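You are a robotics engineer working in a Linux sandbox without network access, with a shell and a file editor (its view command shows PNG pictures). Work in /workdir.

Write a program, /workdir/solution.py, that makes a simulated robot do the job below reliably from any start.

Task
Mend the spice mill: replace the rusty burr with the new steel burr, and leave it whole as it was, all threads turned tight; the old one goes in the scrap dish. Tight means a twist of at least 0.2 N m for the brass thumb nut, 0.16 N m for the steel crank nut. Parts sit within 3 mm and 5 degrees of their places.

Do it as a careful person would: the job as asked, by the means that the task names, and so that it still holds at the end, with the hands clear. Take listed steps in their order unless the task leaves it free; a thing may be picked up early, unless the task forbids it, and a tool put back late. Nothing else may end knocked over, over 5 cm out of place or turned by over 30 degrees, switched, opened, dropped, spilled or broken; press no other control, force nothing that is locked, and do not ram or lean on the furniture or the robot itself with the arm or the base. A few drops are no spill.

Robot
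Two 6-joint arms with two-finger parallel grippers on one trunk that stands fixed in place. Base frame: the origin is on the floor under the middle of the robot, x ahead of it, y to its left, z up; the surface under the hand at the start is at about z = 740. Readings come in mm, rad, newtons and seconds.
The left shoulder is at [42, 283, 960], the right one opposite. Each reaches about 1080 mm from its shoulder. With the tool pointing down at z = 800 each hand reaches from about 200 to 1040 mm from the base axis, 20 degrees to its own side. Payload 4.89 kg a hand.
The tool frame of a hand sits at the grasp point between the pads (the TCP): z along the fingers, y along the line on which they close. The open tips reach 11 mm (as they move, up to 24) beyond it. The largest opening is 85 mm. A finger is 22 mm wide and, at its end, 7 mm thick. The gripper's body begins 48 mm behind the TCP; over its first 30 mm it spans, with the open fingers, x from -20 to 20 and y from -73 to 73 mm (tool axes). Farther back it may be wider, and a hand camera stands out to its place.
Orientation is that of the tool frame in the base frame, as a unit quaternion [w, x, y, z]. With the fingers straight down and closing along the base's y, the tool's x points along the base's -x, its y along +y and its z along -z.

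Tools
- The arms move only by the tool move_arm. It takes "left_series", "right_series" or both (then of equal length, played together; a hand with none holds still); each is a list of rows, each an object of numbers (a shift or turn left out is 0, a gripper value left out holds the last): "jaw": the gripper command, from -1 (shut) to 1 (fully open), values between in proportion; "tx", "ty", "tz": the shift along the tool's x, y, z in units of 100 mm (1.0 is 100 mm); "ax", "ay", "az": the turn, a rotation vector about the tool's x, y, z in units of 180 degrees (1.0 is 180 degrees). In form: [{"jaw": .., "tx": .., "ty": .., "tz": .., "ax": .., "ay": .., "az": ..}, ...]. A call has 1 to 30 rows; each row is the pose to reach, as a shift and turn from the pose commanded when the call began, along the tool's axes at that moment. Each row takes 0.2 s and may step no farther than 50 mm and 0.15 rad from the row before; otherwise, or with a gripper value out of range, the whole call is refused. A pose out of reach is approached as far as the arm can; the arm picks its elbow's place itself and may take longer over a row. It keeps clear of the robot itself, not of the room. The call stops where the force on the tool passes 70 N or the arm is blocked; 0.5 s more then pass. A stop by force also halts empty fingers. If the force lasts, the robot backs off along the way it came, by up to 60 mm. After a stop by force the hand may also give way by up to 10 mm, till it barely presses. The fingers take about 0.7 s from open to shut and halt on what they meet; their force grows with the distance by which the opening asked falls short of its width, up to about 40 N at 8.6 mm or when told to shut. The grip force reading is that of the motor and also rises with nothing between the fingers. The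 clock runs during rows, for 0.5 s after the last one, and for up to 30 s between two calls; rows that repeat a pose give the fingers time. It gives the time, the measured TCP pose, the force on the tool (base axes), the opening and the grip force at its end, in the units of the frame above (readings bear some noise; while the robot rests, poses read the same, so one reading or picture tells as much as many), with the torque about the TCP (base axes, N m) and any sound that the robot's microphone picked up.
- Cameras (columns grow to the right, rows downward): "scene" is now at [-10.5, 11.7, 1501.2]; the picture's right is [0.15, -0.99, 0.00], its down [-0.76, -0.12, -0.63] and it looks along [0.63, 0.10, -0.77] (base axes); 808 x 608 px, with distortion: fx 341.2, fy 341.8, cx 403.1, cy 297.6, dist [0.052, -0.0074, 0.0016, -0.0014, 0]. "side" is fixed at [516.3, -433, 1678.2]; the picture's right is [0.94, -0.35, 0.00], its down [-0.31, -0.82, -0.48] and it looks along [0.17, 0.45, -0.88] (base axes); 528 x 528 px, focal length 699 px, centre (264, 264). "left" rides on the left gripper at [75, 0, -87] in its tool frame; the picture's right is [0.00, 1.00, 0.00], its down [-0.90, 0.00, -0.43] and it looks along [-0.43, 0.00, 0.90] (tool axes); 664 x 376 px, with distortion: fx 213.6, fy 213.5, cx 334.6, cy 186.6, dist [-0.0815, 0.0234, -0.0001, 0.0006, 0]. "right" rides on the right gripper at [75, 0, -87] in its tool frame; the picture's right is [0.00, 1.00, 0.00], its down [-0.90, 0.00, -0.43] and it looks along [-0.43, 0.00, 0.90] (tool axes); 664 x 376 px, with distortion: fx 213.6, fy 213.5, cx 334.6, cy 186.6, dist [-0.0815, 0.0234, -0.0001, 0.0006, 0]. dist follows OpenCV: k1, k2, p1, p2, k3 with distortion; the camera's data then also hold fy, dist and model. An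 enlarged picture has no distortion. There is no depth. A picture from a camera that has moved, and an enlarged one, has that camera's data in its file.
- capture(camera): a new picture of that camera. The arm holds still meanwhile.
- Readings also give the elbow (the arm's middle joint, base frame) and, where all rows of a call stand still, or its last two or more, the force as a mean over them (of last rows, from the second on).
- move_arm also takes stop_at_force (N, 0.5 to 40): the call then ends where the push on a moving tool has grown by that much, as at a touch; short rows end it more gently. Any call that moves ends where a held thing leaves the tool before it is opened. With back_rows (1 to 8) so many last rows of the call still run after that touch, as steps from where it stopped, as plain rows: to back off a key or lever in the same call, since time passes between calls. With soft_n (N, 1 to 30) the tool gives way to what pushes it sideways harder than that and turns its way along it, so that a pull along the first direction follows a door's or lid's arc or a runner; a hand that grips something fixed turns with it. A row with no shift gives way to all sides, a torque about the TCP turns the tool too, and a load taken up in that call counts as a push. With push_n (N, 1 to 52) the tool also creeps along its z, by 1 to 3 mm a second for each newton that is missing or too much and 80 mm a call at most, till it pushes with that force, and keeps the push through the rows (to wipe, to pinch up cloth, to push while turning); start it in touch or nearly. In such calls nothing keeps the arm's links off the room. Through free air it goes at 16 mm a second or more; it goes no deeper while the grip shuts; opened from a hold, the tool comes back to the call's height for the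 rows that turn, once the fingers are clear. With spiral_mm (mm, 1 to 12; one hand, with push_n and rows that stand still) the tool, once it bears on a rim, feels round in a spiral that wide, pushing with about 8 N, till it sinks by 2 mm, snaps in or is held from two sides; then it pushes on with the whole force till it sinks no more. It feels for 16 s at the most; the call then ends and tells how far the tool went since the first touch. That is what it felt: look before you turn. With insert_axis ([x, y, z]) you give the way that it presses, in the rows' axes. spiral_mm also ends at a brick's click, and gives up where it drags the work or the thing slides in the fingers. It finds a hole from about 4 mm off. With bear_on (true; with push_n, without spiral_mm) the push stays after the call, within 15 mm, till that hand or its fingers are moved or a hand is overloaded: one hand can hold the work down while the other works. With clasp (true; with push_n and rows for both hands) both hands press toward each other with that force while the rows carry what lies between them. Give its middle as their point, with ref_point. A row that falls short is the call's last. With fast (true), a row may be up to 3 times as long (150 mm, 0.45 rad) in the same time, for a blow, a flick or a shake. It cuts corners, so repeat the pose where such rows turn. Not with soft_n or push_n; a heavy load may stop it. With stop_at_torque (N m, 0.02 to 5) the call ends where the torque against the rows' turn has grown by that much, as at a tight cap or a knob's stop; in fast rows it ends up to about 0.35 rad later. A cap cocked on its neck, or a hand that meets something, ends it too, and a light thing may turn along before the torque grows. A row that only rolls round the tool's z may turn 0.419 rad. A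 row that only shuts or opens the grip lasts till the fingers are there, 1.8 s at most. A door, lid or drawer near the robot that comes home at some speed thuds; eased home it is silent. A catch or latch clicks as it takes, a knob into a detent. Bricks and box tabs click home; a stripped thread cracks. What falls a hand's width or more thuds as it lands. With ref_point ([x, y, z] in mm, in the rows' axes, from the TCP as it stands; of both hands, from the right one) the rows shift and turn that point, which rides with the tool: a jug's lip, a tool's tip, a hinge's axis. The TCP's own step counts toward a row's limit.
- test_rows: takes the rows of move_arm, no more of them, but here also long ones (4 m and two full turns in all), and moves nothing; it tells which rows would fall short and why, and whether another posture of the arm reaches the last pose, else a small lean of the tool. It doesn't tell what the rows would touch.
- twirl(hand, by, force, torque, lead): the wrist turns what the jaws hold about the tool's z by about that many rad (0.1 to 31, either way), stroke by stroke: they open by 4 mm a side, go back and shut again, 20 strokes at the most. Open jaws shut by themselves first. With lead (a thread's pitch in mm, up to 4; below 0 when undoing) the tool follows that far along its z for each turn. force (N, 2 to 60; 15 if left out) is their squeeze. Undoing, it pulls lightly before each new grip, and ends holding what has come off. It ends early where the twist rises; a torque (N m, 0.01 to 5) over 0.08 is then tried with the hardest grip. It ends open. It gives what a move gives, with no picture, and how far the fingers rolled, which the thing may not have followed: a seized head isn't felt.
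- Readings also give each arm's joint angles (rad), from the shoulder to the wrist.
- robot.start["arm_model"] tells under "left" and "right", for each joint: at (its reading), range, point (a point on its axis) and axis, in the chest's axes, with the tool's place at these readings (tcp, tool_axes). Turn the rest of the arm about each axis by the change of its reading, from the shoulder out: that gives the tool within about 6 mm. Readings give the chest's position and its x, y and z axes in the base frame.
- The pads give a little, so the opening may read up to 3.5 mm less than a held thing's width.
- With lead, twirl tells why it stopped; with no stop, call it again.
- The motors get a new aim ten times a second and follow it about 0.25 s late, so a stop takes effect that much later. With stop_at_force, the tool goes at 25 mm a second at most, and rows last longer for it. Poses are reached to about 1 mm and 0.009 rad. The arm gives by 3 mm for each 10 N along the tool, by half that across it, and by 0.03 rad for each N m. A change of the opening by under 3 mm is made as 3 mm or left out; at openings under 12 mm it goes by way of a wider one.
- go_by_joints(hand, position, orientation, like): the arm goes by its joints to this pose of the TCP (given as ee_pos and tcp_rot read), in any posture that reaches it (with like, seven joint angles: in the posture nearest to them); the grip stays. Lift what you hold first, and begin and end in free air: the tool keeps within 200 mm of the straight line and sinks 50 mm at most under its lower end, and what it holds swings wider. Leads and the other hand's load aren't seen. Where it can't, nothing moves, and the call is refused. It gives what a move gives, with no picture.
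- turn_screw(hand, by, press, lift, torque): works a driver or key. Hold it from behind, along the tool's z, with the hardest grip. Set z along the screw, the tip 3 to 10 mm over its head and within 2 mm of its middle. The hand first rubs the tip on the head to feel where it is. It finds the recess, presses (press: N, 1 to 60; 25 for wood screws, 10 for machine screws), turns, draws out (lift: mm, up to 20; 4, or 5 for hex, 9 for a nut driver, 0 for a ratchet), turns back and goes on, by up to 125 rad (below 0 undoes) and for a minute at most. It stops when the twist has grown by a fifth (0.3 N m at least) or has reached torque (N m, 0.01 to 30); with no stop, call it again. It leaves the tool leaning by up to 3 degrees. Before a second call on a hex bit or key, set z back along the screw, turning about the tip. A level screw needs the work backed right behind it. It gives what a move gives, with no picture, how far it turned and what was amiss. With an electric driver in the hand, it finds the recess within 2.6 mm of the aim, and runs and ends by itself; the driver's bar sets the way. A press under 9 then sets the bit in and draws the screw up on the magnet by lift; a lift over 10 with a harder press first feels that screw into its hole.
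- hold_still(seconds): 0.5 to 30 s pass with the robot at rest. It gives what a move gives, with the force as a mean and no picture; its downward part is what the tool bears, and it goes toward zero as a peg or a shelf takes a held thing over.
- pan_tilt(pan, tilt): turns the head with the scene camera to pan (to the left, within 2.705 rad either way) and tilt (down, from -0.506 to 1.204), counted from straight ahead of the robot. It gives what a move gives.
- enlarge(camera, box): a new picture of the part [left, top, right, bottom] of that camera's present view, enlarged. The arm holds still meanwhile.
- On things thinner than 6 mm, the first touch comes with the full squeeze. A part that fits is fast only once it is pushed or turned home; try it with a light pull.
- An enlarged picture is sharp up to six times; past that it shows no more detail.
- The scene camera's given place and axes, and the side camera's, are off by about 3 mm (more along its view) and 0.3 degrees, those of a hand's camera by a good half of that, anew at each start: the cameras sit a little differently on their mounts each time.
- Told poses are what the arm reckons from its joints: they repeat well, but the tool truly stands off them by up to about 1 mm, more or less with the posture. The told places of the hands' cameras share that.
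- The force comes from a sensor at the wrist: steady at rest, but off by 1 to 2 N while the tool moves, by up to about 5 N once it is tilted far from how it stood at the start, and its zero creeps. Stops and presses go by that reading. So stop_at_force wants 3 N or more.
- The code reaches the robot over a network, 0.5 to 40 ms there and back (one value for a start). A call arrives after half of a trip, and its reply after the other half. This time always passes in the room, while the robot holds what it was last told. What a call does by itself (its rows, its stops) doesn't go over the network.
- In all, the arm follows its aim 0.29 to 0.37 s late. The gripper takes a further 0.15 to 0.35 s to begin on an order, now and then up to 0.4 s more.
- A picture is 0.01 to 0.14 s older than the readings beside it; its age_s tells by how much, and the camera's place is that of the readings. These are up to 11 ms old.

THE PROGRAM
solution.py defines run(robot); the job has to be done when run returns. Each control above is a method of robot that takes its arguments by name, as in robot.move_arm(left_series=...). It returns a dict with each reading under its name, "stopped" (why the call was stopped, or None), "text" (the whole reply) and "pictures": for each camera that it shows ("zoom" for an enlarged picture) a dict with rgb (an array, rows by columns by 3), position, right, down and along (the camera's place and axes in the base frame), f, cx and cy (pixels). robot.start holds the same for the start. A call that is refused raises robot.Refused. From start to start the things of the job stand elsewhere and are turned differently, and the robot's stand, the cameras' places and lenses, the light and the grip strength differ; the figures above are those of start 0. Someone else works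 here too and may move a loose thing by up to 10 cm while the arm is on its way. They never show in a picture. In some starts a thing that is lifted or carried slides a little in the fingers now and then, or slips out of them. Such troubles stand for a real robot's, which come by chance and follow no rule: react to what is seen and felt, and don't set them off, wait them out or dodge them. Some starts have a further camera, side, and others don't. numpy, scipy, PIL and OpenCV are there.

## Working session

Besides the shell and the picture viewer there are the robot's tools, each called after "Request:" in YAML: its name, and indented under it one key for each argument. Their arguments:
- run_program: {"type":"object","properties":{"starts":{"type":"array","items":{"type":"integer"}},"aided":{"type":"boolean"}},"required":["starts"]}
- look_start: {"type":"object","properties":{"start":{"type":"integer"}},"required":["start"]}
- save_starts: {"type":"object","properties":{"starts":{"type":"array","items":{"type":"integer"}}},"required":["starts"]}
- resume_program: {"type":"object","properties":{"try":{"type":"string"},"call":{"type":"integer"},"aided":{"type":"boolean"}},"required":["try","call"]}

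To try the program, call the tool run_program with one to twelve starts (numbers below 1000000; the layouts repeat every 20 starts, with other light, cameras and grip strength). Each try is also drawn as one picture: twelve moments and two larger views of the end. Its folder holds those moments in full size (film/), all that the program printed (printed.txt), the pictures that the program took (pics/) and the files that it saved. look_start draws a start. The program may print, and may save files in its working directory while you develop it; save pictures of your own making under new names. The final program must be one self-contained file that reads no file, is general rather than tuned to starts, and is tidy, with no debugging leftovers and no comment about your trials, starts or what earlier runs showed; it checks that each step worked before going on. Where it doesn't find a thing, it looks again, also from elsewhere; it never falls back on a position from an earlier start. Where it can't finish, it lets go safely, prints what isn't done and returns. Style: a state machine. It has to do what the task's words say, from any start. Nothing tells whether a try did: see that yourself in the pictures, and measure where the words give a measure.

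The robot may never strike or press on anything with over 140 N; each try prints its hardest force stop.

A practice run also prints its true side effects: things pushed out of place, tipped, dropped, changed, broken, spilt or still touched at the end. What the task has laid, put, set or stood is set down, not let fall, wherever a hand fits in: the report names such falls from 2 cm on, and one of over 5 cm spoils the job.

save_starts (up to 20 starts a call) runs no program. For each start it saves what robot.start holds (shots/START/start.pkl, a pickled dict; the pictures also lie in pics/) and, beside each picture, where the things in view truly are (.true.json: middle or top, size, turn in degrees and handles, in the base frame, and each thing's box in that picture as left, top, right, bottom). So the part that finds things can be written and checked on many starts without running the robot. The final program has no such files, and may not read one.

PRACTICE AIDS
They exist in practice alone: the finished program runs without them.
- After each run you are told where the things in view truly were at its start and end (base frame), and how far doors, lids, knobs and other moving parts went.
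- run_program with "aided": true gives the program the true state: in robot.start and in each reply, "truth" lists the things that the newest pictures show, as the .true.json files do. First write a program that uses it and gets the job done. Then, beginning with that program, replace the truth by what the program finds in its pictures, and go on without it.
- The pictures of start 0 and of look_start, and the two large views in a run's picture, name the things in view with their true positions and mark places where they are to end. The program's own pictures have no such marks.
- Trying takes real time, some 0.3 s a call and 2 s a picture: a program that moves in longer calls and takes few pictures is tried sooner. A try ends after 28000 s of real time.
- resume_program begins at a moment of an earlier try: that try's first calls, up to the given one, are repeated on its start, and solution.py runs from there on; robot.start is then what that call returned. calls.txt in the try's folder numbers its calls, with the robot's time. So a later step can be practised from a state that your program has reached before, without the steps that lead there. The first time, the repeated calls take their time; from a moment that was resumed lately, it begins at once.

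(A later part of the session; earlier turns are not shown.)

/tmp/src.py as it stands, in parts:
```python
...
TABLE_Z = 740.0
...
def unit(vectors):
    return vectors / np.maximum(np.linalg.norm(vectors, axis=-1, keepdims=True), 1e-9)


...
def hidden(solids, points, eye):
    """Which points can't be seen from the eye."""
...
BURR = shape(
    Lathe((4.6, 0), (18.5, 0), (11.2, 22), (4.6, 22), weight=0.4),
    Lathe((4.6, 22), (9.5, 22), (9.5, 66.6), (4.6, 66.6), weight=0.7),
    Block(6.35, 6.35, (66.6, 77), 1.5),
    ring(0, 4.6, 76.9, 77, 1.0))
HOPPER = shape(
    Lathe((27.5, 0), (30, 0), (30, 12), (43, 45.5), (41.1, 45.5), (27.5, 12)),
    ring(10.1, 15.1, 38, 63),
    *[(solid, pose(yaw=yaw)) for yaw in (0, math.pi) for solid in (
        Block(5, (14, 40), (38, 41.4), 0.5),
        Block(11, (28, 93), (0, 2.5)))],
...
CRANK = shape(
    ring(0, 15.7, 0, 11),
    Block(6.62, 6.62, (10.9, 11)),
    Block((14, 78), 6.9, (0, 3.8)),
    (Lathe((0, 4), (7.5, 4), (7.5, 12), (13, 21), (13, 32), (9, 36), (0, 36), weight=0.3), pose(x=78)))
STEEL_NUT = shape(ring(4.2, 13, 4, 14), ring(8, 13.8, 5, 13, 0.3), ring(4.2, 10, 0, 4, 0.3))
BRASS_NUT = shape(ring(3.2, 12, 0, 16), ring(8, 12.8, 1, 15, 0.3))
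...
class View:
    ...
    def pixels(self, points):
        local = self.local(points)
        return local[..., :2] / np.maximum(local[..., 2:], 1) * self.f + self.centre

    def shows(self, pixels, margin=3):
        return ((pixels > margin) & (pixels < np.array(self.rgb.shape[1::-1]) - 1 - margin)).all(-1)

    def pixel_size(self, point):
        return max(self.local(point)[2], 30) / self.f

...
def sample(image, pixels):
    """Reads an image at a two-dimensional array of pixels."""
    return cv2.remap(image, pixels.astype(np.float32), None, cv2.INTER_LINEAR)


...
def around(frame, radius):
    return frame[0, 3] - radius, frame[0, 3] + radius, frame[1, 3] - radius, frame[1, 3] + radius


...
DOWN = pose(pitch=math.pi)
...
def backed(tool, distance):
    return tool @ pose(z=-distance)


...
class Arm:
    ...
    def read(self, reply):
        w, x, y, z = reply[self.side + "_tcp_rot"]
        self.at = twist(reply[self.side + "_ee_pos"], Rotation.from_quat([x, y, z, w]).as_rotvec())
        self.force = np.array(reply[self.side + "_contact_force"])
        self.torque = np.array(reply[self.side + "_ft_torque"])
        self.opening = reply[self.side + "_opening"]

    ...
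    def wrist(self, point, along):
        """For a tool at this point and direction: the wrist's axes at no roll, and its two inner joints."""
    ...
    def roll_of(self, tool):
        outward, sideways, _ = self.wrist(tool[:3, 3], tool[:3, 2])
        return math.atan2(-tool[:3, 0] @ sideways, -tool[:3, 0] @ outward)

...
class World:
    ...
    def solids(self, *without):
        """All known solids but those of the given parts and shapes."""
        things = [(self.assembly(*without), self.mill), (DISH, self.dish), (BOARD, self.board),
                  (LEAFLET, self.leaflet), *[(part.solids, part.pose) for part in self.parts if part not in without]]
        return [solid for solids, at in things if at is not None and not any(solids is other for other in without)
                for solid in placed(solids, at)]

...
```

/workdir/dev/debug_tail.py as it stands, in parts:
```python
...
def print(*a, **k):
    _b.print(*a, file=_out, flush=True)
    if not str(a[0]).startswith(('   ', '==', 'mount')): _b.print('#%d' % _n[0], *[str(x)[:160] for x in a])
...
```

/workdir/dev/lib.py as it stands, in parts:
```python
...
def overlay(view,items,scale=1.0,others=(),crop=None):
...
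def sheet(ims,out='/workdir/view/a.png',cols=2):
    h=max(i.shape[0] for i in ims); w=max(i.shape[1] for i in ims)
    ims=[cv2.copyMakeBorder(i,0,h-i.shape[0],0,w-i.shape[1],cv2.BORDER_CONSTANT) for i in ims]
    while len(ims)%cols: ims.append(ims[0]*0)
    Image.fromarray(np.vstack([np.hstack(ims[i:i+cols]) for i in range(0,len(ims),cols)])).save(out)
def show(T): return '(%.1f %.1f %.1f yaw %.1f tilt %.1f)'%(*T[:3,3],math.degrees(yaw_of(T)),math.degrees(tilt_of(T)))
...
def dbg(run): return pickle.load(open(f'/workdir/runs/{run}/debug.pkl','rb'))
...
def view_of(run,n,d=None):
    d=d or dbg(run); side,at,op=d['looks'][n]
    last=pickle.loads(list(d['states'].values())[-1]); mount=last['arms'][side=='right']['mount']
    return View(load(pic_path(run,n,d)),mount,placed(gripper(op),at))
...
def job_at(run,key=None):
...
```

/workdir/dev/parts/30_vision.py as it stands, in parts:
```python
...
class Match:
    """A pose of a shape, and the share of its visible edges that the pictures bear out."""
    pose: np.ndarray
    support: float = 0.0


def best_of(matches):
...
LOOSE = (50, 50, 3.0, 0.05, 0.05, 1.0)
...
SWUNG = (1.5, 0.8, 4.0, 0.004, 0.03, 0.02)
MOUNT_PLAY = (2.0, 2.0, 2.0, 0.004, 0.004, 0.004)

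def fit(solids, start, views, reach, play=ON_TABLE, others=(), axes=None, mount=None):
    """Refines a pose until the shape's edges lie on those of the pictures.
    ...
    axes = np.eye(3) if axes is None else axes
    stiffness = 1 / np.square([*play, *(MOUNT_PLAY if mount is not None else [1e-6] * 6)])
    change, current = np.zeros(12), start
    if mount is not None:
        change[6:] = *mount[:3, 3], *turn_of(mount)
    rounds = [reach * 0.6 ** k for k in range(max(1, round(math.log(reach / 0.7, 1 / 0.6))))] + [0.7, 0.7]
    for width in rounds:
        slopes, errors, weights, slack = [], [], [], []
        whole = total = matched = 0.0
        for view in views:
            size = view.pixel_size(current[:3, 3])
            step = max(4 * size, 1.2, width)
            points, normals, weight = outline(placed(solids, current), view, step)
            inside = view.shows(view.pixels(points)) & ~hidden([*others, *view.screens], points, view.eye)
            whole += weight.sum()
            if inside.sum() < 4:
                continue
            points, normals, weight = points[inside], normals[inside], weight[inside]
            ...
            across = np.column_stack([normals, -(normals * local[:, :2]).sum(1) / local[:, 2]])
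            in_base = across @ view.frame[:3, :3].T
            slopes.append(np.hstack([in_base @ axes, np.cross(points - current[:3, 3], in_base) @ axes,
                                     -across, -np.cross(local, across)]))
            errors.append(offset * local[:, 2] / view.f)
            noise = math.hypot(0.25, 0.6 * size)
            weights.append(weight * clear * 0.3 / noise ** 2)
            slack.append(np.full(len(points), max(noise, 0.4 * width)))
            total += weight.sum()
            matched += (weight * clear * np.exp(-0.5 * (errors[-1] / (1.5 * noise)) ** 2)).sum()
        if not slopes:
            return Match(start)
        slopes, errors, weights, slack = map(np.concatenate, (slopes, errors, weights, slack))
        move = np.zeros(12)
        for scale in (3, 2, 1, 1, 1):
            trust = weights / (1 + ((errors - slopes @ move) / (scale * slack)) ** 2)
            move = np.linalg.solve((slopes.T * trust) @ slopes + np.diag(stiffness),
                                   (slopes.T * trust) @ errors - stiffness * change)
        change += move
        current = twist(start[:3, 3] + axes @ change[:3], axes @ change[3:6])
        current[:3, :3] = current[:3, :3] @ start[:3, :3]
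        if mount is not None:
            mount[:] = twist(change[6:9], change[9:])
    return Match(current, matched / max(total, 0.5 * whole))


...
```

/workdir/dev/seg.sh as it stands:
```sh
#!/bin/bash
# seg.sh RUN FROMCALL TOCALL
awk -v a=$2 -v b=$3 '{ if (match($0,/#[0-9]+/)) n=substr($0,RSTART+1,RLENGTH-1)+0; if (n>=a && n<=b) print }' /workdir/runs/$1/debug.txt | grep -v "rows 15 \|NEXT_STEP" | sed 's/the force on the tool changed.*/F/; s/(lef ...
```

View /workdir/view/a.png

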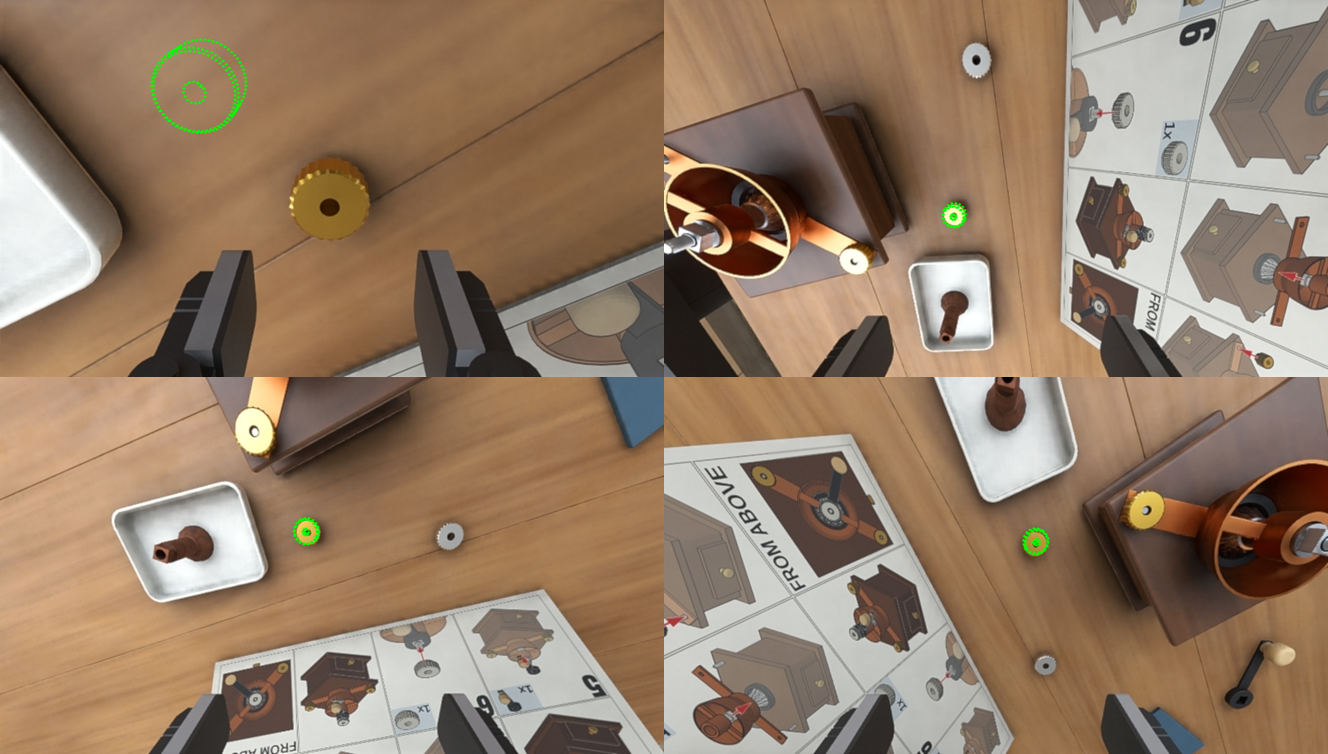

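```bash
cd /workdir && dev/seg.sh 019_start24 56 140 175 | grep -v "^   fit\|search" | head -50; grep -n "thud" -B14 -A6 runs/019_start24/debug.txt | tail -22 | cut -c1-175 | sed 's/^[0-9]*[-:]//'
```

```text
   #58 167s l rows 8 {'saf': 6} (513.1 100.4 933.4 y32.9 t0.1) w 0.95 F [0.9 0.2 1.2] Tz 0.00 op 46.5 
== PICK crank #58 167s cpu 80
   #59 169s l rows 1  (513.1 100.4 933.4 y32.9 t0.0) w 0.95 F [0.8 0.3 1.3] Tz 0.00 op 30.8 
   #60 170s l rows 1 {'saf': 8} (513.3 100.6 938.1 y32.9 t0.0) w 0.95 F [ 0.9  0.1 -0.9] Tz 0.00 op 30.8 
   #61 171s l rows 3  (513.0 100.5 974.2 y32.9 t0.1) w 0.94 F [ 0.5 -0.3  0.5] Tz -0.01 op 0.0 row 3 : the held thing left the tool; the commanded p
crank: it slipped out of the fingers
== RECOVER crank #61 171s cpu 80
   SOUND heard: thud, thud
   #62 173s l rows 1  (512.9 100.5 974.2 y32.9 t0.1) w 0.94 F [ 0.6 -0.2  0.6] Tz -0.01 op 39.9 
   SOUND heard: thud
== LOCATE crank #63 174s cpu 80
   is_twin crank (433.0 82.3 841.5 y77.8 t93.6) [-0.17 -0.21 -0.07] False
   is_twin crank (685.8 -105.2 754.9 y118.3 t81.4) [0.06 0.24 0.51] False
   is_twin crank (691.9 -115.9 755.5 y118.4 t83.1) [0.11 0.28 0.53] False
   is_twin crank (718.1 13.8 756.2 y-151.2 t92.8) [0.23 0.45 0.77] False
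   is_twin crank (512.6 181.4 753.3 y-17.7 t74.5) [-0.6  -0.65 -0.6 ] False
   is_twin crank (543.7 172.9 747.8 y173.6 t63.0) [-0.83 -0.89 -0.82] False
   is_twin crank (576.1 166.4 749.5 y172.0 t64.2) [-0.58 -0.67 -0.79] False
   is_twin crank (687.6 -108.2 753.9 y118.3 t81.7) [0.09 0.27 0.53] False
   is_twin crank (686.8 -107.2 756.3 y118.1 t82.2) [0.08 0.26 0.52] False
   is_twin crank (438.7 58.4 756.6 y-17.7 t89.6) [-0.57 -0.6  -0.4 ] False
   is_twin crank (733.2 376.6 752.9 y168.7 t86.5) [-0.36 -0.09  0.25] False
   is_twin crank (787.5 213.8 757.3 y-88.2 t94.3) [-0.01 -0.06 -0.06] False
   is_twin crank (787.6 221.4 754.3 y-89.7 t94.0) [ 0.03 -0.03 -0.03] False
   is_twin crank (783.2 -71.7 755.5 y118.6 t87.7) [-0.08 -0.14 -0.07] False
   is_twin crank (782.6 -71.0 755.7 y118.6 t88.3) [-0.12 -0.17 -0.12] False
   is_twin crank (753.9 -10.3 756.5 y-61.8 t91.3) [0.38 0.61 0.94] False
   is_twin crank (653.9 414.0 751.6 y81.8 t90.3) [-0.26 -0.19  0.02] False
   is_twin crank (667.9 496.1 749.5 y-101.7 t87.1) [-0.45 -0.19  0.01] False
   is_twin crank (653.3 425.1 757.0 y78.4 t81.6) [-0.18 -0.04  0.24] False
   is_twin crank (386.9 -286.1 756.5 y88.9 t92.3) [0.19 0.21 0.29] False
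   is_twin crank (374.1 -215.6 757.9 y-86.4 t80.6) [0.16 0.2  0.28] False
   is_twin crank (387.5 -258.7 754.7 y91.4 t92.9) [0.13 0.12 0.19] False
   is_twin crank (755.1 493.8 747.5 y171.2 t78.0) [-0.59 -0.22  0.1 ] False
   is_twin crank (766.7 474.0 753.6 y-101.0 t79.4) [-0.16 -0.13  0.05] False
   is_twin crank (770.7 467.7 755.4 y-101.0 t87.5) [-0.52 -0.2   0.18] False
   is_twin crank (787.3 -435.5 757.3 y-90.0 t93.2) [0.22 0.19 0.19] False
   is_twin crank (787.8 -440.1 755.2 y-89.8 t92.4) [0.25 0.21 0.2 ] False
   is_twin crank (788.6 -259.2 754.5 y89.2 t93.7) [0.2  0.17 0.18] False
   #52 159s l rows 1  (700.2 194.4 764.4 y78.9 t0.3) w 1.52 F [ 0.2 -0.3  0.3] Tz 0.01 op 39.5 
   fit STEEL_NUT (701.0 196.3 740.0 y78.9 t0.0) sup 0.77 d [-0.37  1.89  0.  ] dyaw -0.0 pics [54]
== NEXT_STEP steel crank nut #54 161s cpu 79
== APPROACH crank #54 161s cpu 79
   grasp left TABLE (512.9 100.6 933.6 y33.0 t0.0) w 31 rest tilt 0 place lean 0
   fit MILL (513.1 100.6 740.0 y33.1 t0.0) sup 0.77 d [ 0.13 -0.04 -0.  ] dyaw -0.1 pics [56]
   #58 167s l rows 8 {'stop_at_for': 6} (513.1 100.4 933.4 y32.9 t0.1) w 0.95 F [0.9 0.2 1.2] Tz 0.00 op 46.5 
== PICK crank #58 167s cpu 80
   #59 169s l rows 1  (513.1 100.4 933.4 y32.9 t0.0) w 0.95 F [0.8 0.3 1.3] Tz 0.00 op 30.8 
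   #60 170s l rows 1 {'stop_at_for': 8} (513.3 100.6 938.1 y32.9 t0.0) w 0.95 F [ 0.9  0.1 -0.9] Tz 0.00 op 30.8 
   #61 171s l rows 3  (513.0 100.5 974.2 y32.9 t0.1) w 0.94 F [ 0.5 -0.3  0.5] Tz -0.01 op 0.0 row 3 (left hand): the held thing left the tool; the commanded p
crank: it slipped out of the fingers
== RECOVER crank #61 171s cpu 80
   SOUND heard: thud, thud
   #62 173s l rows 1  (512.9 100.5 974.2 y32.9 t0.1) w 0.94 F [ 0.6 -0.2  0.6] Tz -0.01 op 39.9 
   SOUND heard: thud
== NEXT_STEP crank #63 174s cpu 80
== LOCATE crank #63 174s cpu 80
   fit MILL (513.1 100.6 740.0 y33.1 t0.0) sup 0.78 d [ 0.02  0.   -0.  ] dyaw -0.0 pics [65, 67, 69]
   fit CRANK (513.3 100.3 907.1 y-65.5 t2.1) sup 0.33 d [-0.79  1.69 -1.45] dyaw -1.2 pics [65, 67, 69]
   fit CRANK (513.3 100.7 907.1 y113.5 t3.2) sup 0.31 d [-0.8  -0.92 -1.54] dyaw -2.2 pics [65, 67, 69]
   fit CRANK (513.6 100.4 908.3 y132.2 t3.6) sup 0.30 d [-0.47 -1.21 -0.28] dyaw -0.7 pics [65, 67, 69]
```

```bash
cd /workdir && cat > dev/t18.py <<'EOF'
exec(open('/workdir/dev/lib.py').read())
run='019_start24'; d=dbg(run)
print(sorted(d['looks'])[:20])
fs=sorted(glob.glob(f'/workdir/runs/{run}/pics/*.png'),key=lambda f:int(os.path.basename(f).split('_')[0])); print(len(fs),len(d['looks']))
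vs=[view_of(run,n,d) for n in (56,65,67,69)]
sheet([overlay(v,[],1) for v in vs],cols=2)
EOF
python3 dev/t18.py; grep -h "left the tool" -B3 runs/0*/debug.txt | cut -c1-150
```

```text
[5, 7, 9, 11, 13, 15, 17, 20, 22, 24, 27, 50, 54, 56, 65, 67, 69, 72, 74, 76]
1115 1111
   #59 158s l rows 1  (550.8 7.2 935.1 y-11.1 t0.3) w 0.29 F [-1.6 -3.3  0.7] Tz 0.01 op 30.8 
== SET_DOWN crank #60 159s cpu 44
   SOUND heard: thud
   #62 163s l rows 7  (534.5 -239.4 872.9 y-39.9 t0.6) w 0.08 F [-1.2 -0.7  0.4] Tz 0.02 op 0.0 row 4 (left hand): the held thing left the tool; the c
crank: stopped in row 4 (left hand): the held thing left the tool; the commanded pose is now the measured one
== RECOVER crank #62 163s cpu 44
== GIVE_UP crank #62 163s cpu 44
Stopped: stopped in row 4 (left hand): the held thing left the tool; the commanded pose is now the measured one
--
== PICK rusty burr #143 365s cpu 84
   #144 366s l rows 1  (532.6 48.2 907.4 y-21.3 t0.2) w 0.07 F [-0.3 -0.4  0.4] Tz -0.01 op 18.7 
   #145 367s l rows 1 {'stop_at_for': 8} (532.6 48.3 911.9 y-21.3 t0.2) w 0.07 F [ 0.3 -0.1 -2. ] Tz -0.02 op 18.7 
   #146 369s l rows 7  (532.1 48.5 1014.7 y-21.3 t0.2) w 0.07 F [-0.5  0.  -0.3] Tz -0.01 op 0.0 row 7 (left hand): the held thing left the tool; the 
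--
   #237 560s l rows 1 {'stop_at_for': 8} (716.3 2.2 769.9 y-33.5 t0.2) w -0.19 F [ 0.2 -1.  -0.8] Tz 0.00 op 25.9 
== FIT_IN brass thumb nut #238 561s cpu 93
   SOUND heard: thud
   #239 563s l rows 13  (715.6 1.8 980.5 y-33.5 t0.3) w -0.19 F [ 0.3 -0.8  0.7] Tz -0.01 op 0.0 row 6 (left hand): the held thing left the tool; the 
--
   #285 716s l rows 1  (437.5 -246.9 765.2 y-11.3 t0.1) w 0.68 F [-0.6  0.1  0.4] Tz 0.04 op 30.8 
   #286 716s l rows 1 {'stop_at_for': 8} (437.7 -247.0 769.7 y-11.3 t0.1) w 0.68 F [-0.3  0.2 -1.1] Tz 0.02 op 30.8 
== FIT_IN crank #287 718s cpu 156
   #288 719s l rows 14  (437.7 -247.1 926.3 y-11.3 t0.2) w 0.68 F [-0.7  0.2  0.3] Tz 0.03 op 0.0 row 4 (left hand): the held thing left the tool; the
--
== PICK brass thumb nut #194 456s cpu 92
   #195 458s l rows 1  (788.9 496.1 764.8 y11.6 t0.1) w -0.08 F [-0.7  0.4  1.1] Tz -0.02 op 25.1 
   #196 459s l rows 1 {'stop_at_for': 8} (789.1 496.0 769.5 y11.6 t0.1) w -0.08 F [-0.9  0.3 -0.4] Tz -0.02 op 25.1 
   #197 461s l rows 3  (788.9 496.0 795.4 y11.6 t0.0) w -0.08 F [-0.9  0.2  0. ] Tz -0.02 op 0.0 row 3 (left hand): the held thing left the tool; the 
--
== PICK crank #58 167s cpu 80
   #59 169s l rows 1  (513.1 100.4 933.4 y32.9 t0.0) w 0.95 F [0.8 0.3 1.3] Tz 0.00 op 30.8 
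   #60 170s l rows 1 {'stop_at_for': 8} (513.3 100.6 938.1 y32.9 t0.0) w 0.95 F [ 0.9  0.1 -0.9] Tz 0.00 op 30.8 
   #61 171s l rows 3  (513.0 100.5 974.2 y32.9 t0.1) w 0.94 F [ 0.5 -0.3  0.5] Tz -0.01 op 0.0 row 3 (left hand): the held thing left the tool; the co
```

View /workdir/view/a.png

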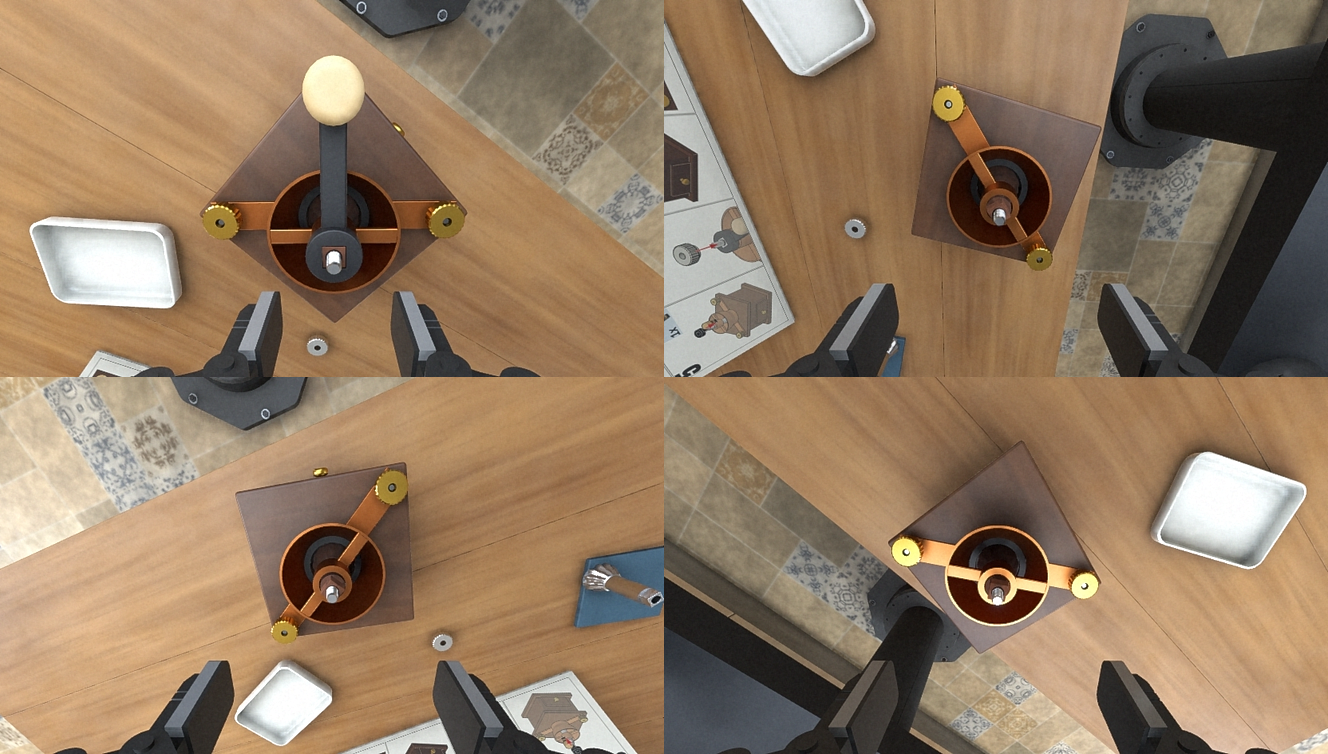

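```bash
cd /workdir && dev/seg.sh 019_start23 197 280 200 | grep -v "^   fit" | cut -c1-170 | head -24; echo; dev/seg.sh 019_start20 239 316 200 | grep -v "^   fit" | cut -c1-170| head -24; dev/seg.sh 019_start20 457 480 170 | grep -v "^   fit" | head -16
```

```text
   #197 461s l rows 3  (788.9 496.0 795.4 y11.6 t0.0) w -0.08 F [-0.9  0.2  0. ] Tz -0.02 op 0.0 row 3 : the held thing left the tool; the commanded p
brass thumb nut: it slipped out of the fingers
== RECOVER brass thumb nut #197 461s cpu 92
   #198 462s l rows 1  (788.9 496.0 795.3 y11.6 t0.1) w -0.08 F [-0.7  0.1  0.4] Tz -0.03 op 35.0 
== LOCATE brass thumb nut #199 463s cpu 92
   search BRASS_NUT 4s ['(788.8 497.0 739.7 y-0.2 t0.4) 0.72', '(737.8 438.8 747.4 y14.7 t88.6) 0.63', '(722.7 432.4 747.8 y14.6 t92.5) 0.63'] pics [201, 203, 205]
   search BRASS_NUT 1s ['(789.1 497.4 740.0 y2.7 t1.6) 0.76', '(793.2 497.7 752.6 y-170.2 t92.0) 0.38', '(777.2 494.9 752.6 y-169.4 t88.5) 0.37'] pics [208, 210, 212]
   is_twin brass thumb nut (789.1 497.4 740.0 y2.7 t1.6) [-0.15 -0.09 -0.54] False
== APPROACH brass thumb nut #212 480s cpu 97
   grasp left MILL (788.9 497.0 765.0 y25.2 t0.0) w 26 rest tilt 0 place lean 0
== LOCATE brass thumb nut #214 484s cpu 98
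   search BRASS_NUT 3s ['(738.2 435.9 747.5 y14.7 t88.6) 0.61', '(722.4 433.0 748.4 y14.1 t92.1) 0.61', '(815.8 368.7 752.5 y-177.9 t88.8) 0.58'] pics [216, 218, 220]
   search BRASS_NUT 1s ['(737.5 453.9 754.4 y-175.0 t91.3) 0.37', '(721.5 454.1 753.9 y-175.1 t88.6) 0.37', '(737.0 449.7 754.7 y-171.5 t94.3) 0.36'] pics [223, 225, 227]
   is_twin brass thumb nut (737.5 453.9 754.4 y-175.0 t91.3) [-0.19 -0.18 -0.16] False
   search BRASS_NUT 1s ['(737.4 453.8 754.0 y-174.4 t91.6) 0.38', '(737.1 449.9 753.9 y-172.5 t94.4) 0.38', '(721.3 447.6 752.8 y-172.5 t85.6) 0.37'] pics [229, 231, 233]
   is_twin brass thumb nut (737.4 453.8 754.0 y-174.4 t91.6) [-0.14 -0.13 -0.1 ] False
   search BRASS_NUT 1s ['(815.2 378.7 753.9 y171.9 t88.4) 0.41', '(831.2 376.3 753.6 y170.8 t91.3) 0.40', '(831.8 372.1 752.1 y-1.1 t89.8) 0.39'] pics [235, 237, 239]
   is_twin brass thumb nut (815.2 378.7 753.9 y171.9 t88.4) [0.09 0.38 0.74] False
   search BRASS_NUT 3s ['(736.3 446.4 746.0 y-172.7 t90.3) 0.60', '(720.5 444.1 746.1 y7.5 t90.3) 0.59', '(738.4 466.6 752.7 y-178.2 t90.0) 0.49'] pics [241, 243, 245]
   search BRASS_NUT 1s ['(721.0 459.9 752.9 y-177.6 t88.9) 0.42', '(735.2 461.1 750.4 y-171.0 t93.0) 0.37', '(736.9 459.6 753.5 y-177.3 t90.5) 0.37'] pics [248, 250, 252]
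   is_twin brass thumb nut (737.2 449.0 744.9 y-172.1 t93.2) [-0.42 -0.39 -0.11] False
   search BRASS_NUT 1s ['(737.1 459.8 753.3 y-177.9 t91.5) 0.43', '(721.0 460.6 752.9 y-178.7 t88.6) 0.42', '(719.9 457.2 752.1 y-169.8 t83.4) 0.35'] pics [254, 256, 258]
   is_twin brass thumb nut (721.0 448.0 744.6 y-171.8 t87.0) [-0.33 -0.35 -0.11] False
   search BRASS_NUT 1s ['(737.3 460.1 751.8 y179.9 t90.1) 0.42', '(721.3 461.2 751.9 y179.8 t89.6) 0.40', '(720.5 449.6 755.4 y-170.8 t88.2) 0.40'] pics [260, 262, 264]

   #239 563s l rows 13  (715.6 1.8 980.5 y-33.5 t0.3) w -0.19 F [ 0.3 -0.8  0.7] Tz -0.01 op 0.0 row 6 : the held thing left the tool; the commanded p
brass thumb nut: it slipped out of the fingers
== RECOVER brass thumb nut #239 563s cpu 93
   #240 564s l rows 1  (715.8 1.8 980.4 y-33.5 t0.3) w -0.19 F [ 0.  -0.4 -0.4] Tz 0.00 op 34.8 
== LOCATE brass thumb nut #241 566s cpu 93
   search BRASS_NUT 3s ['(756.6 156.1 753.5 y-155.8 t92.5) 0.55', '(741.4 150.8 753.5 y-155.5 t87.9) 0.54', '(584.4 6.3 752.1 y-19.1 t84.4) 0.50'] pics [243, 245, 247]
   search BRASS_NUT 1s ['(758.1 151.8 748.8 y-155.6 t93.0) 0.53', '(761.5 142.2 748.9 y-155.9 t93.0) 0.52', '(746.4 136.9 748.1 y-155.7 t87.0) 0.52'] pics [250, 252, 254]
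   is_twin brass thumb nut (756.4 156.9 749.0 y-157.2 t93.6) [-0.02  0.25  0.59] False
   search BRASS_NUT 1s ['(760.6 144.8 749.4 y-155.6 t93.2) 0.52', '(745.4 139.9 748.5 y-155.4 t87.1) 0.51', '(741.0 147.9 750.2 y17.7 t92.1) 0.39'] pics [256, 258, 260]
   is_twin brass thumb nut (741.7 150.7 748.3 y-158.0 t86.1) [0.1  0.38 0.71] False
   search BRASS_NUT 1s ['(585.9 16.3 752.7 y-21.6 t86.9) 0.45', '(571.3 23.1 752.9 y-20.9 t92.8) 0.44', '(590.6 27.3 753.7 y-22.9 t86.0) 0.42'] pics [262, 265, 267]
   is_twin brass thumb nut (585.9 16.3 752.7 y-21.6 t86.9) [-0.68 -0.69 -0.78] False
   search BRASS_NUT 2s ['(743.3 143.8 753.2 y-154.7 t87.6) 0.69', '(753.8 118.4 750.5 y-5.0 t88.9) 0.51', '(737.6 118.2 750.1 y-3.9 t91.2) 0.50'] pics [269, 271, 273]
   search BRASS_NUT 1s ['(758.7 150.9 748.2 y-156.3 t92.6) 0.54', '(743.7 145.4 747.2 y-155.8 t87.3) 0.54', '(762.5 140.3 748.5 y-156.0 t93.1) 0.53'] pics [276, 278, 280]
   is_twin brass thumb nut (744.2 144.0 747.8 y-156.9 t87.0) [-0.02  0.23  0.54] False
   search BRASS_NUT 1s ['(739.2 135.3 753.5 y1.6 t94.2) 0.40', '(755.1 134.9 752.6 y1.7 t86.0) 0.40', '(743.2 129.9 754.7 y-166.7 t87.2) 0.35'] pics [282, 285, 287]
   is_twin brass thumb nut (754.8 119.6 749.8 y-1.8 t87.0) [-0.3  -0.27 -0.18] False
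   search BRASS_NUT 1s ['(755.4 122.7 751.0 y6.7 t86.6) 0.36', '(743.4 130.4 754.0 y-166.8 t87.2) 0.36', '(758.9 133.4 754.7 y-166.5 t91.6) 0.35'] pics [289, 291, 293]
   is_twin brass thumb nut (739.2 118.2 750.3 y-1.5 t93.4) [-0.29 -0.27 -0.2 ] False
   search BRASS_NUT 3s ['(870.6 -177.8 751.4 y-163.5 t98.7) 0.63', '(870.2 -176.6 751.4 y-153.2 t98.7) 0.62', '(855.6 -184.1 750.5 y-163.3 t81.5) 0.61'] pics [305, 307, 3
   search BRASS_NUT 1s ['(856.5 -185.8 748.5 y-160.2 t78.0) 0.42', '(872.1 -181.2 749.2 y-160.2 t99.6) 0.41', '(874.5 -191.5 750.3 y-164.0 t96.5) 0.36'] pics [312, 314, 3
   is_twin brass thumb nut (870.6 -171.7 749.7 y-163.8 t109.3) [-0.14  0.14  0.46] False
== APPROACH brass thumb nut #316 666s cpu 115
brass thumb nut: no hand has room to grasp it
== APPROACH brass thumb nut #457 865s cpu 181
brass thumb nut: no hand has room to grasp it
== RECOVER brass thumb nut #457 865s cpu 184
   #458 870s r rows 1  (796.7 -168.1 840.3 y-71.0 t0.2) w -1.40 F [ 0.1  0.5 -0.3] Tz -0.01 op 85.2 
== LOCATE brass thumb nut #459 871s cpu 184
   search BRASS_NUT 4s ['(790.6 -2.3 752.5 y-131.5 t90.7) 0.58', '(778.7 -12.9 752.2 y-132.3 t89.4) 0.56', '(877.4 -193.0 751.3 y-165.0 t90.7) 0.56'] pics [461, 463, 465]
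   search BRASS_NUT 1s ['(779.0 -13.8 753.0 y-136.5 t88.4) 0.61', '(790.3 -2.4 753.3 y-136.9 t91.6) 0.61', '(778.8 -13.6 752.8 y-129.7 t88.3) 0.58'] pics [468, 470, 472]
   is_twin brass thumb nut (790.3 -2.3 753.2 y-131.7 t91.7) [-0.45 -0.54 -0.97] False
== APPROACH brass thumb nut #472 889s cpu 190
   grasp left TABLE (774.6 -18.0 767.4 y45.1 t31.7) w 26 rest tilt 0 place lean 60
   #478 905s l rows 8 {'saf': 6} (775.7 -19.6 768.2 y45.0 t31.6) w 1.28 F [-0.7 -1.1  1.1] Tz 0.06 op 40.8 
== PICK brass thumb nut #478 905s cpu 191
   #479 907s l rows 1  (775.5 -19.6 768.3 y45.0 t31.6) w 1.28 F [-0.3 -0.6  0.6] Tz 0.07 op 25.2 
   #480 908s l rows 1 {'saf': 8} (775.8 -19.5 772.5 y45.0 t31.6) w 1.28 F [ 0.1 -1.1 -0.5] Tz 0.07 op 25.2 
```

```bash
cd /workdir && grep -n "56 mm short" -m2 -B7 runs/019_start19/debug.txt | cut -c1-200 | sed 's/^[0-9]*[-:]//'; grep -n "15 mm short" -m1 -B4 -A5 runs/019_start24/debug.txt | cut -c1-200; cat > dev/t18.py <<'EOF'
exec(open('/workdir/dev/lib.py').read())
for run in ('019_start19','019_start24'):
    d=dbg(run)
    ks=[k for k in d['states'] if k[1]=='RECOVER']
    for k in ks[1:3]:
        job=job_at(run,k); a=job.arm; t=a.aim; j=a.wrist(t[:3,3],t[:3,2])[2][1]
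        print(run,k,a.side,show(t@DOWN),'roll %.2f'%a.roll_of(t),'wrist dist %.0f'%np.linalg.norm(j-a.base),'centre r %.0f'%np.linalg.norm((backed(t,242)[:3,3]-a.base)[:2]),a.base, 'area',np.array(job.world.table.area))
    print([ (n,v[0],show(v[1]@DOWN)) for n,v in d['looks'].items() if ks[1][0]-12<n<ks[1][0]])
print(d['start']['arm_model']['left'])
EOF
python3 dev/t18.py
```

```text
   search BRASS_NUT 3s ['(212.5 -204.9 752.2 y-112.6 t90.2) 0.42', '(224.5 -261.2 750.9 y-2.9 t96.9) 0.41', '(205.8 -219.3 753.1 y-111.8 t89.8) 0.41'] pics [448, 450, 452]
brass thumb nut: the left arm didn't get there: 13 mm short
== RECOVER brass thumb nut #454 858s cpu 164
   #455 859s l rows 1  (218.2 -220.5 1010.0 y-144.8 t0.0) w -1.40 F [-0.4  0.  -0.2] Tz -0.01 op 85.2 
brass thumb nut: the left arm didn't get there: 54 mm short
== RECOVER brass thumb nut #457 861s cpu 164
   #458 861s l rows 1  (218.1 -220.3 1010.9 y-144.8 t0.0) w -1.40 F [-0.6 -0.1 -0.4] Tz -0.01 op 85.2 
brass thumb nut: the left arm didn't get there: 56 mm short
== RECOVER brass thumb nut #460 863s cpu 164
   #461 864s l rows 1  (218.1 -220.3 1010.9 y-144.8 t0.0) w -1.40 F [-0.8  0.1  0. ] Tz -0.01 op 85.2 
brass thumb nut: the left arm didn't get there: 56 mm short
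367-   is_twin crank (686.7 -106.0 751.4 y118.8 t80.1) [-0.03  0.16  0.46] False
368-   fit CRANK (702.7 -133.2 758.1 y119.1 t88.5) sup 0.43 d [-0.6  -0.09  2.32] dyaw -0.9 pics [540, 542, 544]
369-   search CRANK 4s ['(661.7 -58.9 757.9 y-61.0 t88.5) 0.45', '(703.3 -134.1 757.2 y119.3 t88.8) 0.45', '(696.5 -121.8 755.1 y119.3 t87.8) 0.44'] pics [540, 542, 544]
370-   is_twin crank (661.7 -58.9 757.9 y-61.0 t88.5) [0.05 0.17 0.38] False
371:crank: the right arm didn't get there: 15 mm short
372-== RECOVER crank #548 1426s cpu 684
373-   #549 1427s r rows 1  (806.4 -67.6 1119.3 y-62.5 t0.6) w -1.37 F [ 0.2  0.4 -0.1] Tz 0.00 op 85.0 
374-== NEXT_STEP crank #549 1427s cpu 684
375-== LOCATE crank #549 1427s cpu 684
376-   search CRANK 37s ['(686.0 -106.1 757.0 y118.5 t87.6) 0.57', '(701.6 -133.9 757.8 y119.0 t88.4) 0.56', '(668.5 -74.0 755.7 y-61.1 t87.0) 0.54'] pics [552, 554, 556]
019_start19 (454, 'RECOVER') left (217.9 -220.0 1010.0 yaw -145.1 tilt 0.0) roll -1.41 wrist dist 619 centre r 659 [ 60.1 420.2 959.8] area [ 215. 1035. -535.  830.]
019_start19 (457, 'RECOVER') left (218.1 -220.3 1011.5 yaw -145.1 tilt 0.0) roll -1.41 wrist dist 620 centre r 660 [ 60.1 420.2 959.8] area [ 215. 1035. -535.  830.]
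[(444, 'left', '(429.0 420.3 845.6 yaw 21.2 tilt 0.2)'), (446, 'left', '(429.1 420.3 845.5 yaw 101.4 tilt 0.1)'), (448, 'left', '(364.4 -364.7 1010.1 yaw 20.5 tilt 0.4)'), (450, 'left', '(364.5 -364.5 1011.1 yaw -59.6 tilt 0.3)'), (452, 'left', '(365.5 -365.0 1010.2 yaw -139.6 tilt 0.3)')]
019_start24 (548, 'RECOVER') right (806.5 -67.0 1119.7 yaw -62.8 tilt 0.5) roll -1.37 wrist dist 818 centre r 824 [  59.8 -420.1  960.2] area [ 365. 1180. -525.  830.]
019_start24 (805, 'RECOVER') right (805.7 -66.7 1119.6 yaw 94.7 tilt 0.4) roll 1.37 wrist dist 818 centre r 824 [  59.8 -420.1  960.2] area [ 365. 1180. -525.  830.]
[(538, 'left', '(724.0 -101.7 846.6 yaw 50.9 tilt 0.3)'), (540, 'left', '(692.2 -92.7 851.5 yaw 50.9 tilt 0.1)'), (542, 'left', '(739.2 -129.8 851.2 yaw -30.2 tilt 0.3)'), (544, 'left', '(692.9 -92.0 851.5 yaw -109.5 tilt 0.3)')]
{'at': [-0.08046, 0.01885, 0.0, 1.63415, 1.6523, 1.57097, -0.08081], 'range': [[-2.96706, 2.96706], [-1.65806, 1.95477], [0.0, 0.0], [0.03491, 2.86234], [-1.15192, 4.76475], [-2.96706, 2.96706], [-3.05433, 3.05433]], 'point': [[60.0, 420.0, 0.0], [71.1, 282.4, 0.0], [71.1, 282.4, 0.0], [68.6, 413.7, 424.9], [458.0, 445.0, 392.7], [468.2, 318.5, 392.7], [567.8, 326.5, 292.7]], 'axis': [[0.0, 0.0, -1.0], [-0.0803, 0.9968, 0.0], [0.0, 0.0, 0.0], [-0.0803, 0.9968, 0.0], [0.0803, -0.9968, 0.0], [0.9968, 0.0803, -0.0007], [0.0007, -0.0002, 1.0]], 'slides': [False, False, False, False, False, False, False], 'tcp': [567.7, 326.5, 150.6], 'tool_axes': [[-1.0, 0.0004, 0.0007], [0.0004, 1.0, 0.0002], [-0.0007, 0.0002, -1.0]]}
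```

```bash
cd /workdir && cat > dev/t19.py <<'EOF'
exec(open('/workdir/dev/lib.py').read())
import re
def triples(run):
    out=[];state=None
    for l in open(f'runs/{run}/debug.txt'):
        m=re.match(r'== (\w+) .*#(\d+)',l)
        if m: state=(int(m[2]),m[1])
        m=re.match(r'\s+search (BRASS_NUT|STEEL_NUT|CRANK|BURR|HOPPER).*pics \[(.*)\]',l)
        if m and state[1]=='LOCATE': out.append((state,[int(x) for x in m[2].split(',') if x.strip()]))
    d=dbg(run)
    return d,[(s,p) for s,p in out if p and d['looks'][p[0]][1][2,3]>1000]
def knots(view,blur):
    strength=np.linalg.norm(view.energy,axis=2,keepdims=True)
    soft=cv2.GaussianBlur(np.dstack([view.energy,strength])/(strength+(2*view.grain)**2),(0,0),blur)
    return soft[...,2]-np.linalg.norm(soft[...,:2],axis=2)
def blobmap(views,area,others,level=TABLE_Z):
    g=np.mgrid[area[0]:area[1]:3.,area[2]:area[3]:3.]; cells=np.dstack([g[0],g[1],0*g[0]+level+10])
    S=[]
    for v in views:
        px=v.pixels(cells); hid=hidden([*others,*v.screens],cells.reshape(-1,3),v.eye).reshape(g[0].shape)
        ok=v.shows(px)&~ndimage.binary_dilation(hid,iterations=3)
        S.append(np.where(ok,sample(knots(v,7/v.pixel_size(cells.mean((0,1)))),px),np.nan))
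    return cells,np.array(S)
if __name__=='__main__':
    ims=[]
    for run,idx in (('019_start19',0),('019_start23',1),('019_start20',0),('019_start22',0),('019_start24',0),('019_start15',0)):
        d,T=triples(run)
        if len(T)<=idx: continue
        s,p=T[idx]; job=job_at(run,s); vs=[view_of(run,n,d) for n in p]; c=d['looks'][p[0]][1]
        t=time.time(); cells,S=blobmap(vs,around(c,220),job.world.solids()); print(run,p,time.time()-t,[round(v.grain,3) for v in vs])
        with np.errstate(all='ignore'):
            m=np.nanmin(S,0)
        im=np.where(np.isnan(m)[...,None],[40,0,60],np.clip(np.nan_to_num(m)/0.3,0,1)[...,None]*[255,255,255]).astype(np.uint8)
        ortho=sample(vs[1].rgb,vs[1].pixels(cells))
        ims+=[cv2.resize(x[::-1,::-1],None,fx=2.2,fy=2.2) for x in (ortho,im)]
    sheet(ims,cols=4)
EOF
python3 dev/t19.py 2>&1 | grep -v Warn
```

```text
  m=np.nanmin(S,0)
019_start19 [227, 229, 231] 1.0773067474365234 [0.035, 0.029, 0.038]
019_start23 [216, 218, 220] 1.072547435760498 [0.038, 0.038, 0.038]
019_start20 [243, 245, 247] 0.7959849834442139 [0.039, 0.03, 0.037]
019_start22 [173, 175, 177] 1.0713112354278564 [0.036, 0.036, 0.037]
019_start24 [65, 67, 69] 1.1112251281738281 [0.051, 0.042, 0.043]
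019_start15 [159, 161, 163] 0.9303147792816162 [0.036, 0.037, 0.035]
```

View /workdir/view/a.png

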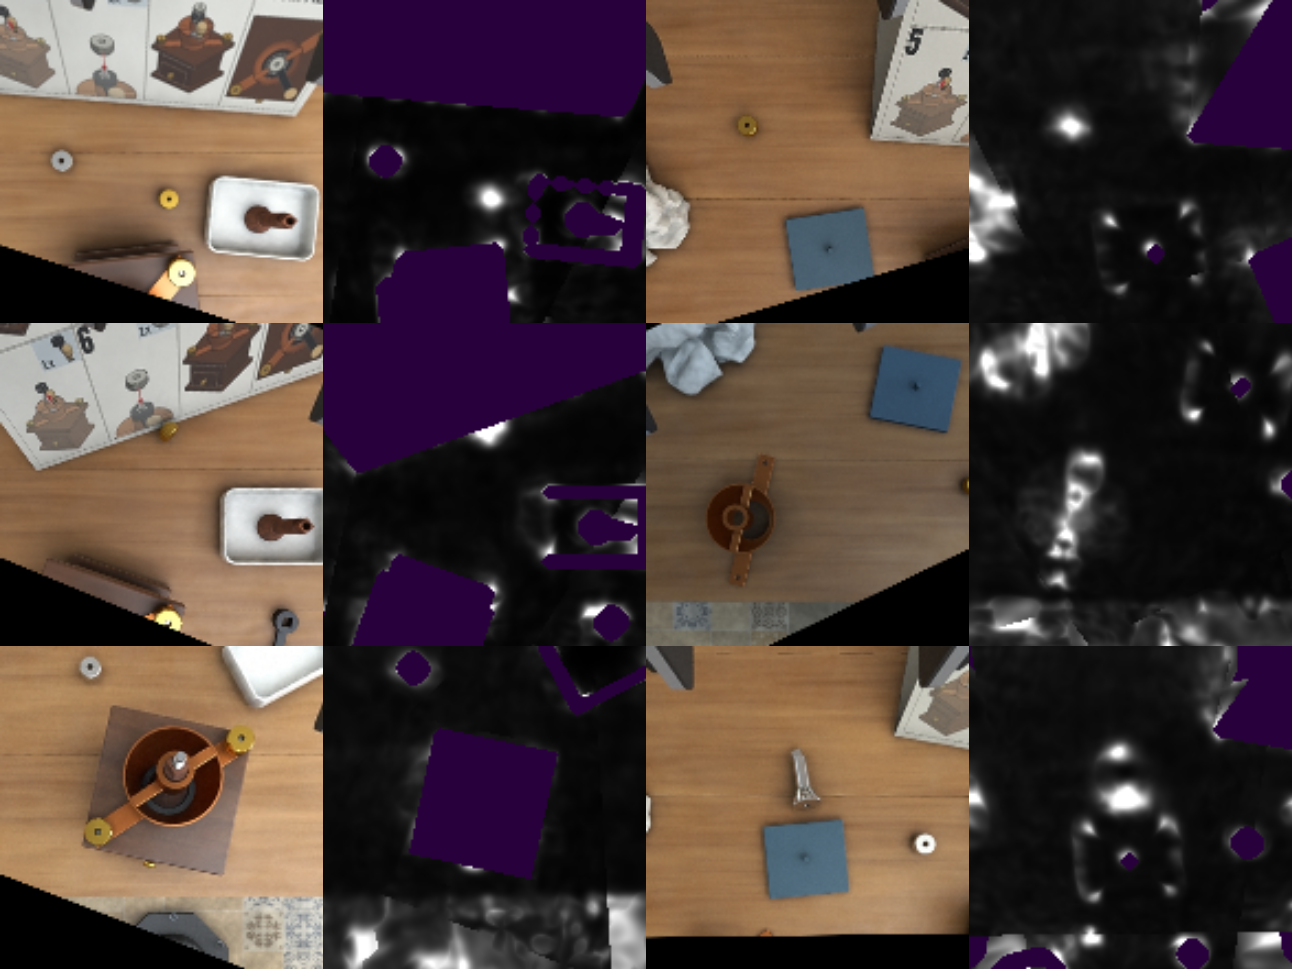

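```bash
cd /workdir && python3 - <<'EOF'
exec(open('/workdir/dev/sub.py').read()) if False else None
open('/workdir/dev/sub.py','w').write('''def sub(p, pairs):
    p='/workdir/dev/'+p; s=open(p).read()
    for a,b in pairs:
        assert s.count(a)==1,(p,a,s.count(a))
        s=s.replace(a,b)
    open(p,'w').write(s)
def between(p, a, b, new):
    p='/workdir/dev/'+p; s=open(p).read(); assert s.count(a)==1,(a,s.count(a)); i=s.index(a); j=s.index(b,i+1) if b else len(s)
    open(p,'w').write(s[:i]+new+s[j:])
''')
exec(open('/workdir/dev/sub.py').read())
sub('parts/30_vision.py',[
('''    """A pose of a shape, and the share of its visible edges that the pictures bear out."""
    pose: np.ndarray
    support: float = 0.0
''','''    """A pose of a shape, and the share of its visible edges that the pictures bear out."""
    pose: np.ndarray
    support: float = 0.0
    weakest: float = 0.0
'''),
('''        whole = total = matched = 0.0
''','''        whole, total, matched = 0.0, np.zeros(len(BEARINGS)), np.zeros(len(BEARINGS))
'''),
('''            total += weight.sum()
            matched += (weight * clear * np.exp(-0.5 * (errors[-1] / (1.5 * noise)) ** 2)).sum()
''','''            by_bearing = (unit(in_base[:, :2]) @ BEARINGS.T) ** 4 * weight[:, None] / 1.5
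            total += by_bearing.sum(0)
            matched += (clear * np.exp(-0.5 * (errors[-1] / (1.5 * noise)) ** 2)) @ by_bearing
'''),
('''    return Match(current, matched / max(total, 0.5 * whole))''','''    shares = matched / total * min(1, 2 * total.sum() / whole)
    return Match(current, shares @ total / total.sum(), shares.min())'''),
('''MOUNT_PLAY = (2.0''','''BEARINGS = unit(np.array([(1, 0), (1, 1), (0, 1), (-1, 1)]))
MOUNT_PLAY = (2.0'''),
])
EOF
cat > dev/t20.py <<'EOF'
exec(open('/workdir/dev/lib.py').read())
res=[]
for run in ['019_start%d'%k for k in (15,16,19,20,22,23,24,26,25)]+['018_start4','018_start9']:
    d=dbg(run); keys=list(d['states']); seen=set(); c=0
    for e in d['log']:
        if e[0] in('BURR','CRANK','HOPPER','BRASS_NUT','STEEL_NUT') and len(e[4])==3 and e[3]>0.42 and tuple(e[4]) not in seen and c<9:
            k=[k for k in keys if k[0]<=e[4][0]][-1]
            if k[1]=='CHECK': continue
            seen.add(tuple(e[4])); c+=1
            job=job_at(run,k if k[1]!='SURVEY' else keys[1]); job.world.new_burr.pose=None if k[1]=='SURVEY' else job.world.new_burr.pose
            vs=[view_of(run,n,d) for n in e[4]]
            m=fit(globals()[e[0]],e[2],vs,2,LOOSE,job.world.solids())
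            print(run[-7:],e[0],e[4][0],show(m.pose),'%.2f %.2f'%(m.support,m.weakest),flush=True)
EOF
python3 dev/t20.py
```

```text
Traceback (most recent call last):
  File "/workdir/dev/t20.py", line 7, in <module>
    k=[k for k in keys if k[0]<=e[4][0]][-1]
      ~~~~~~~~~~~~~~~~~~~~~~~~~~~~~~~~~~^^^^
IndexError: list index out of range
```

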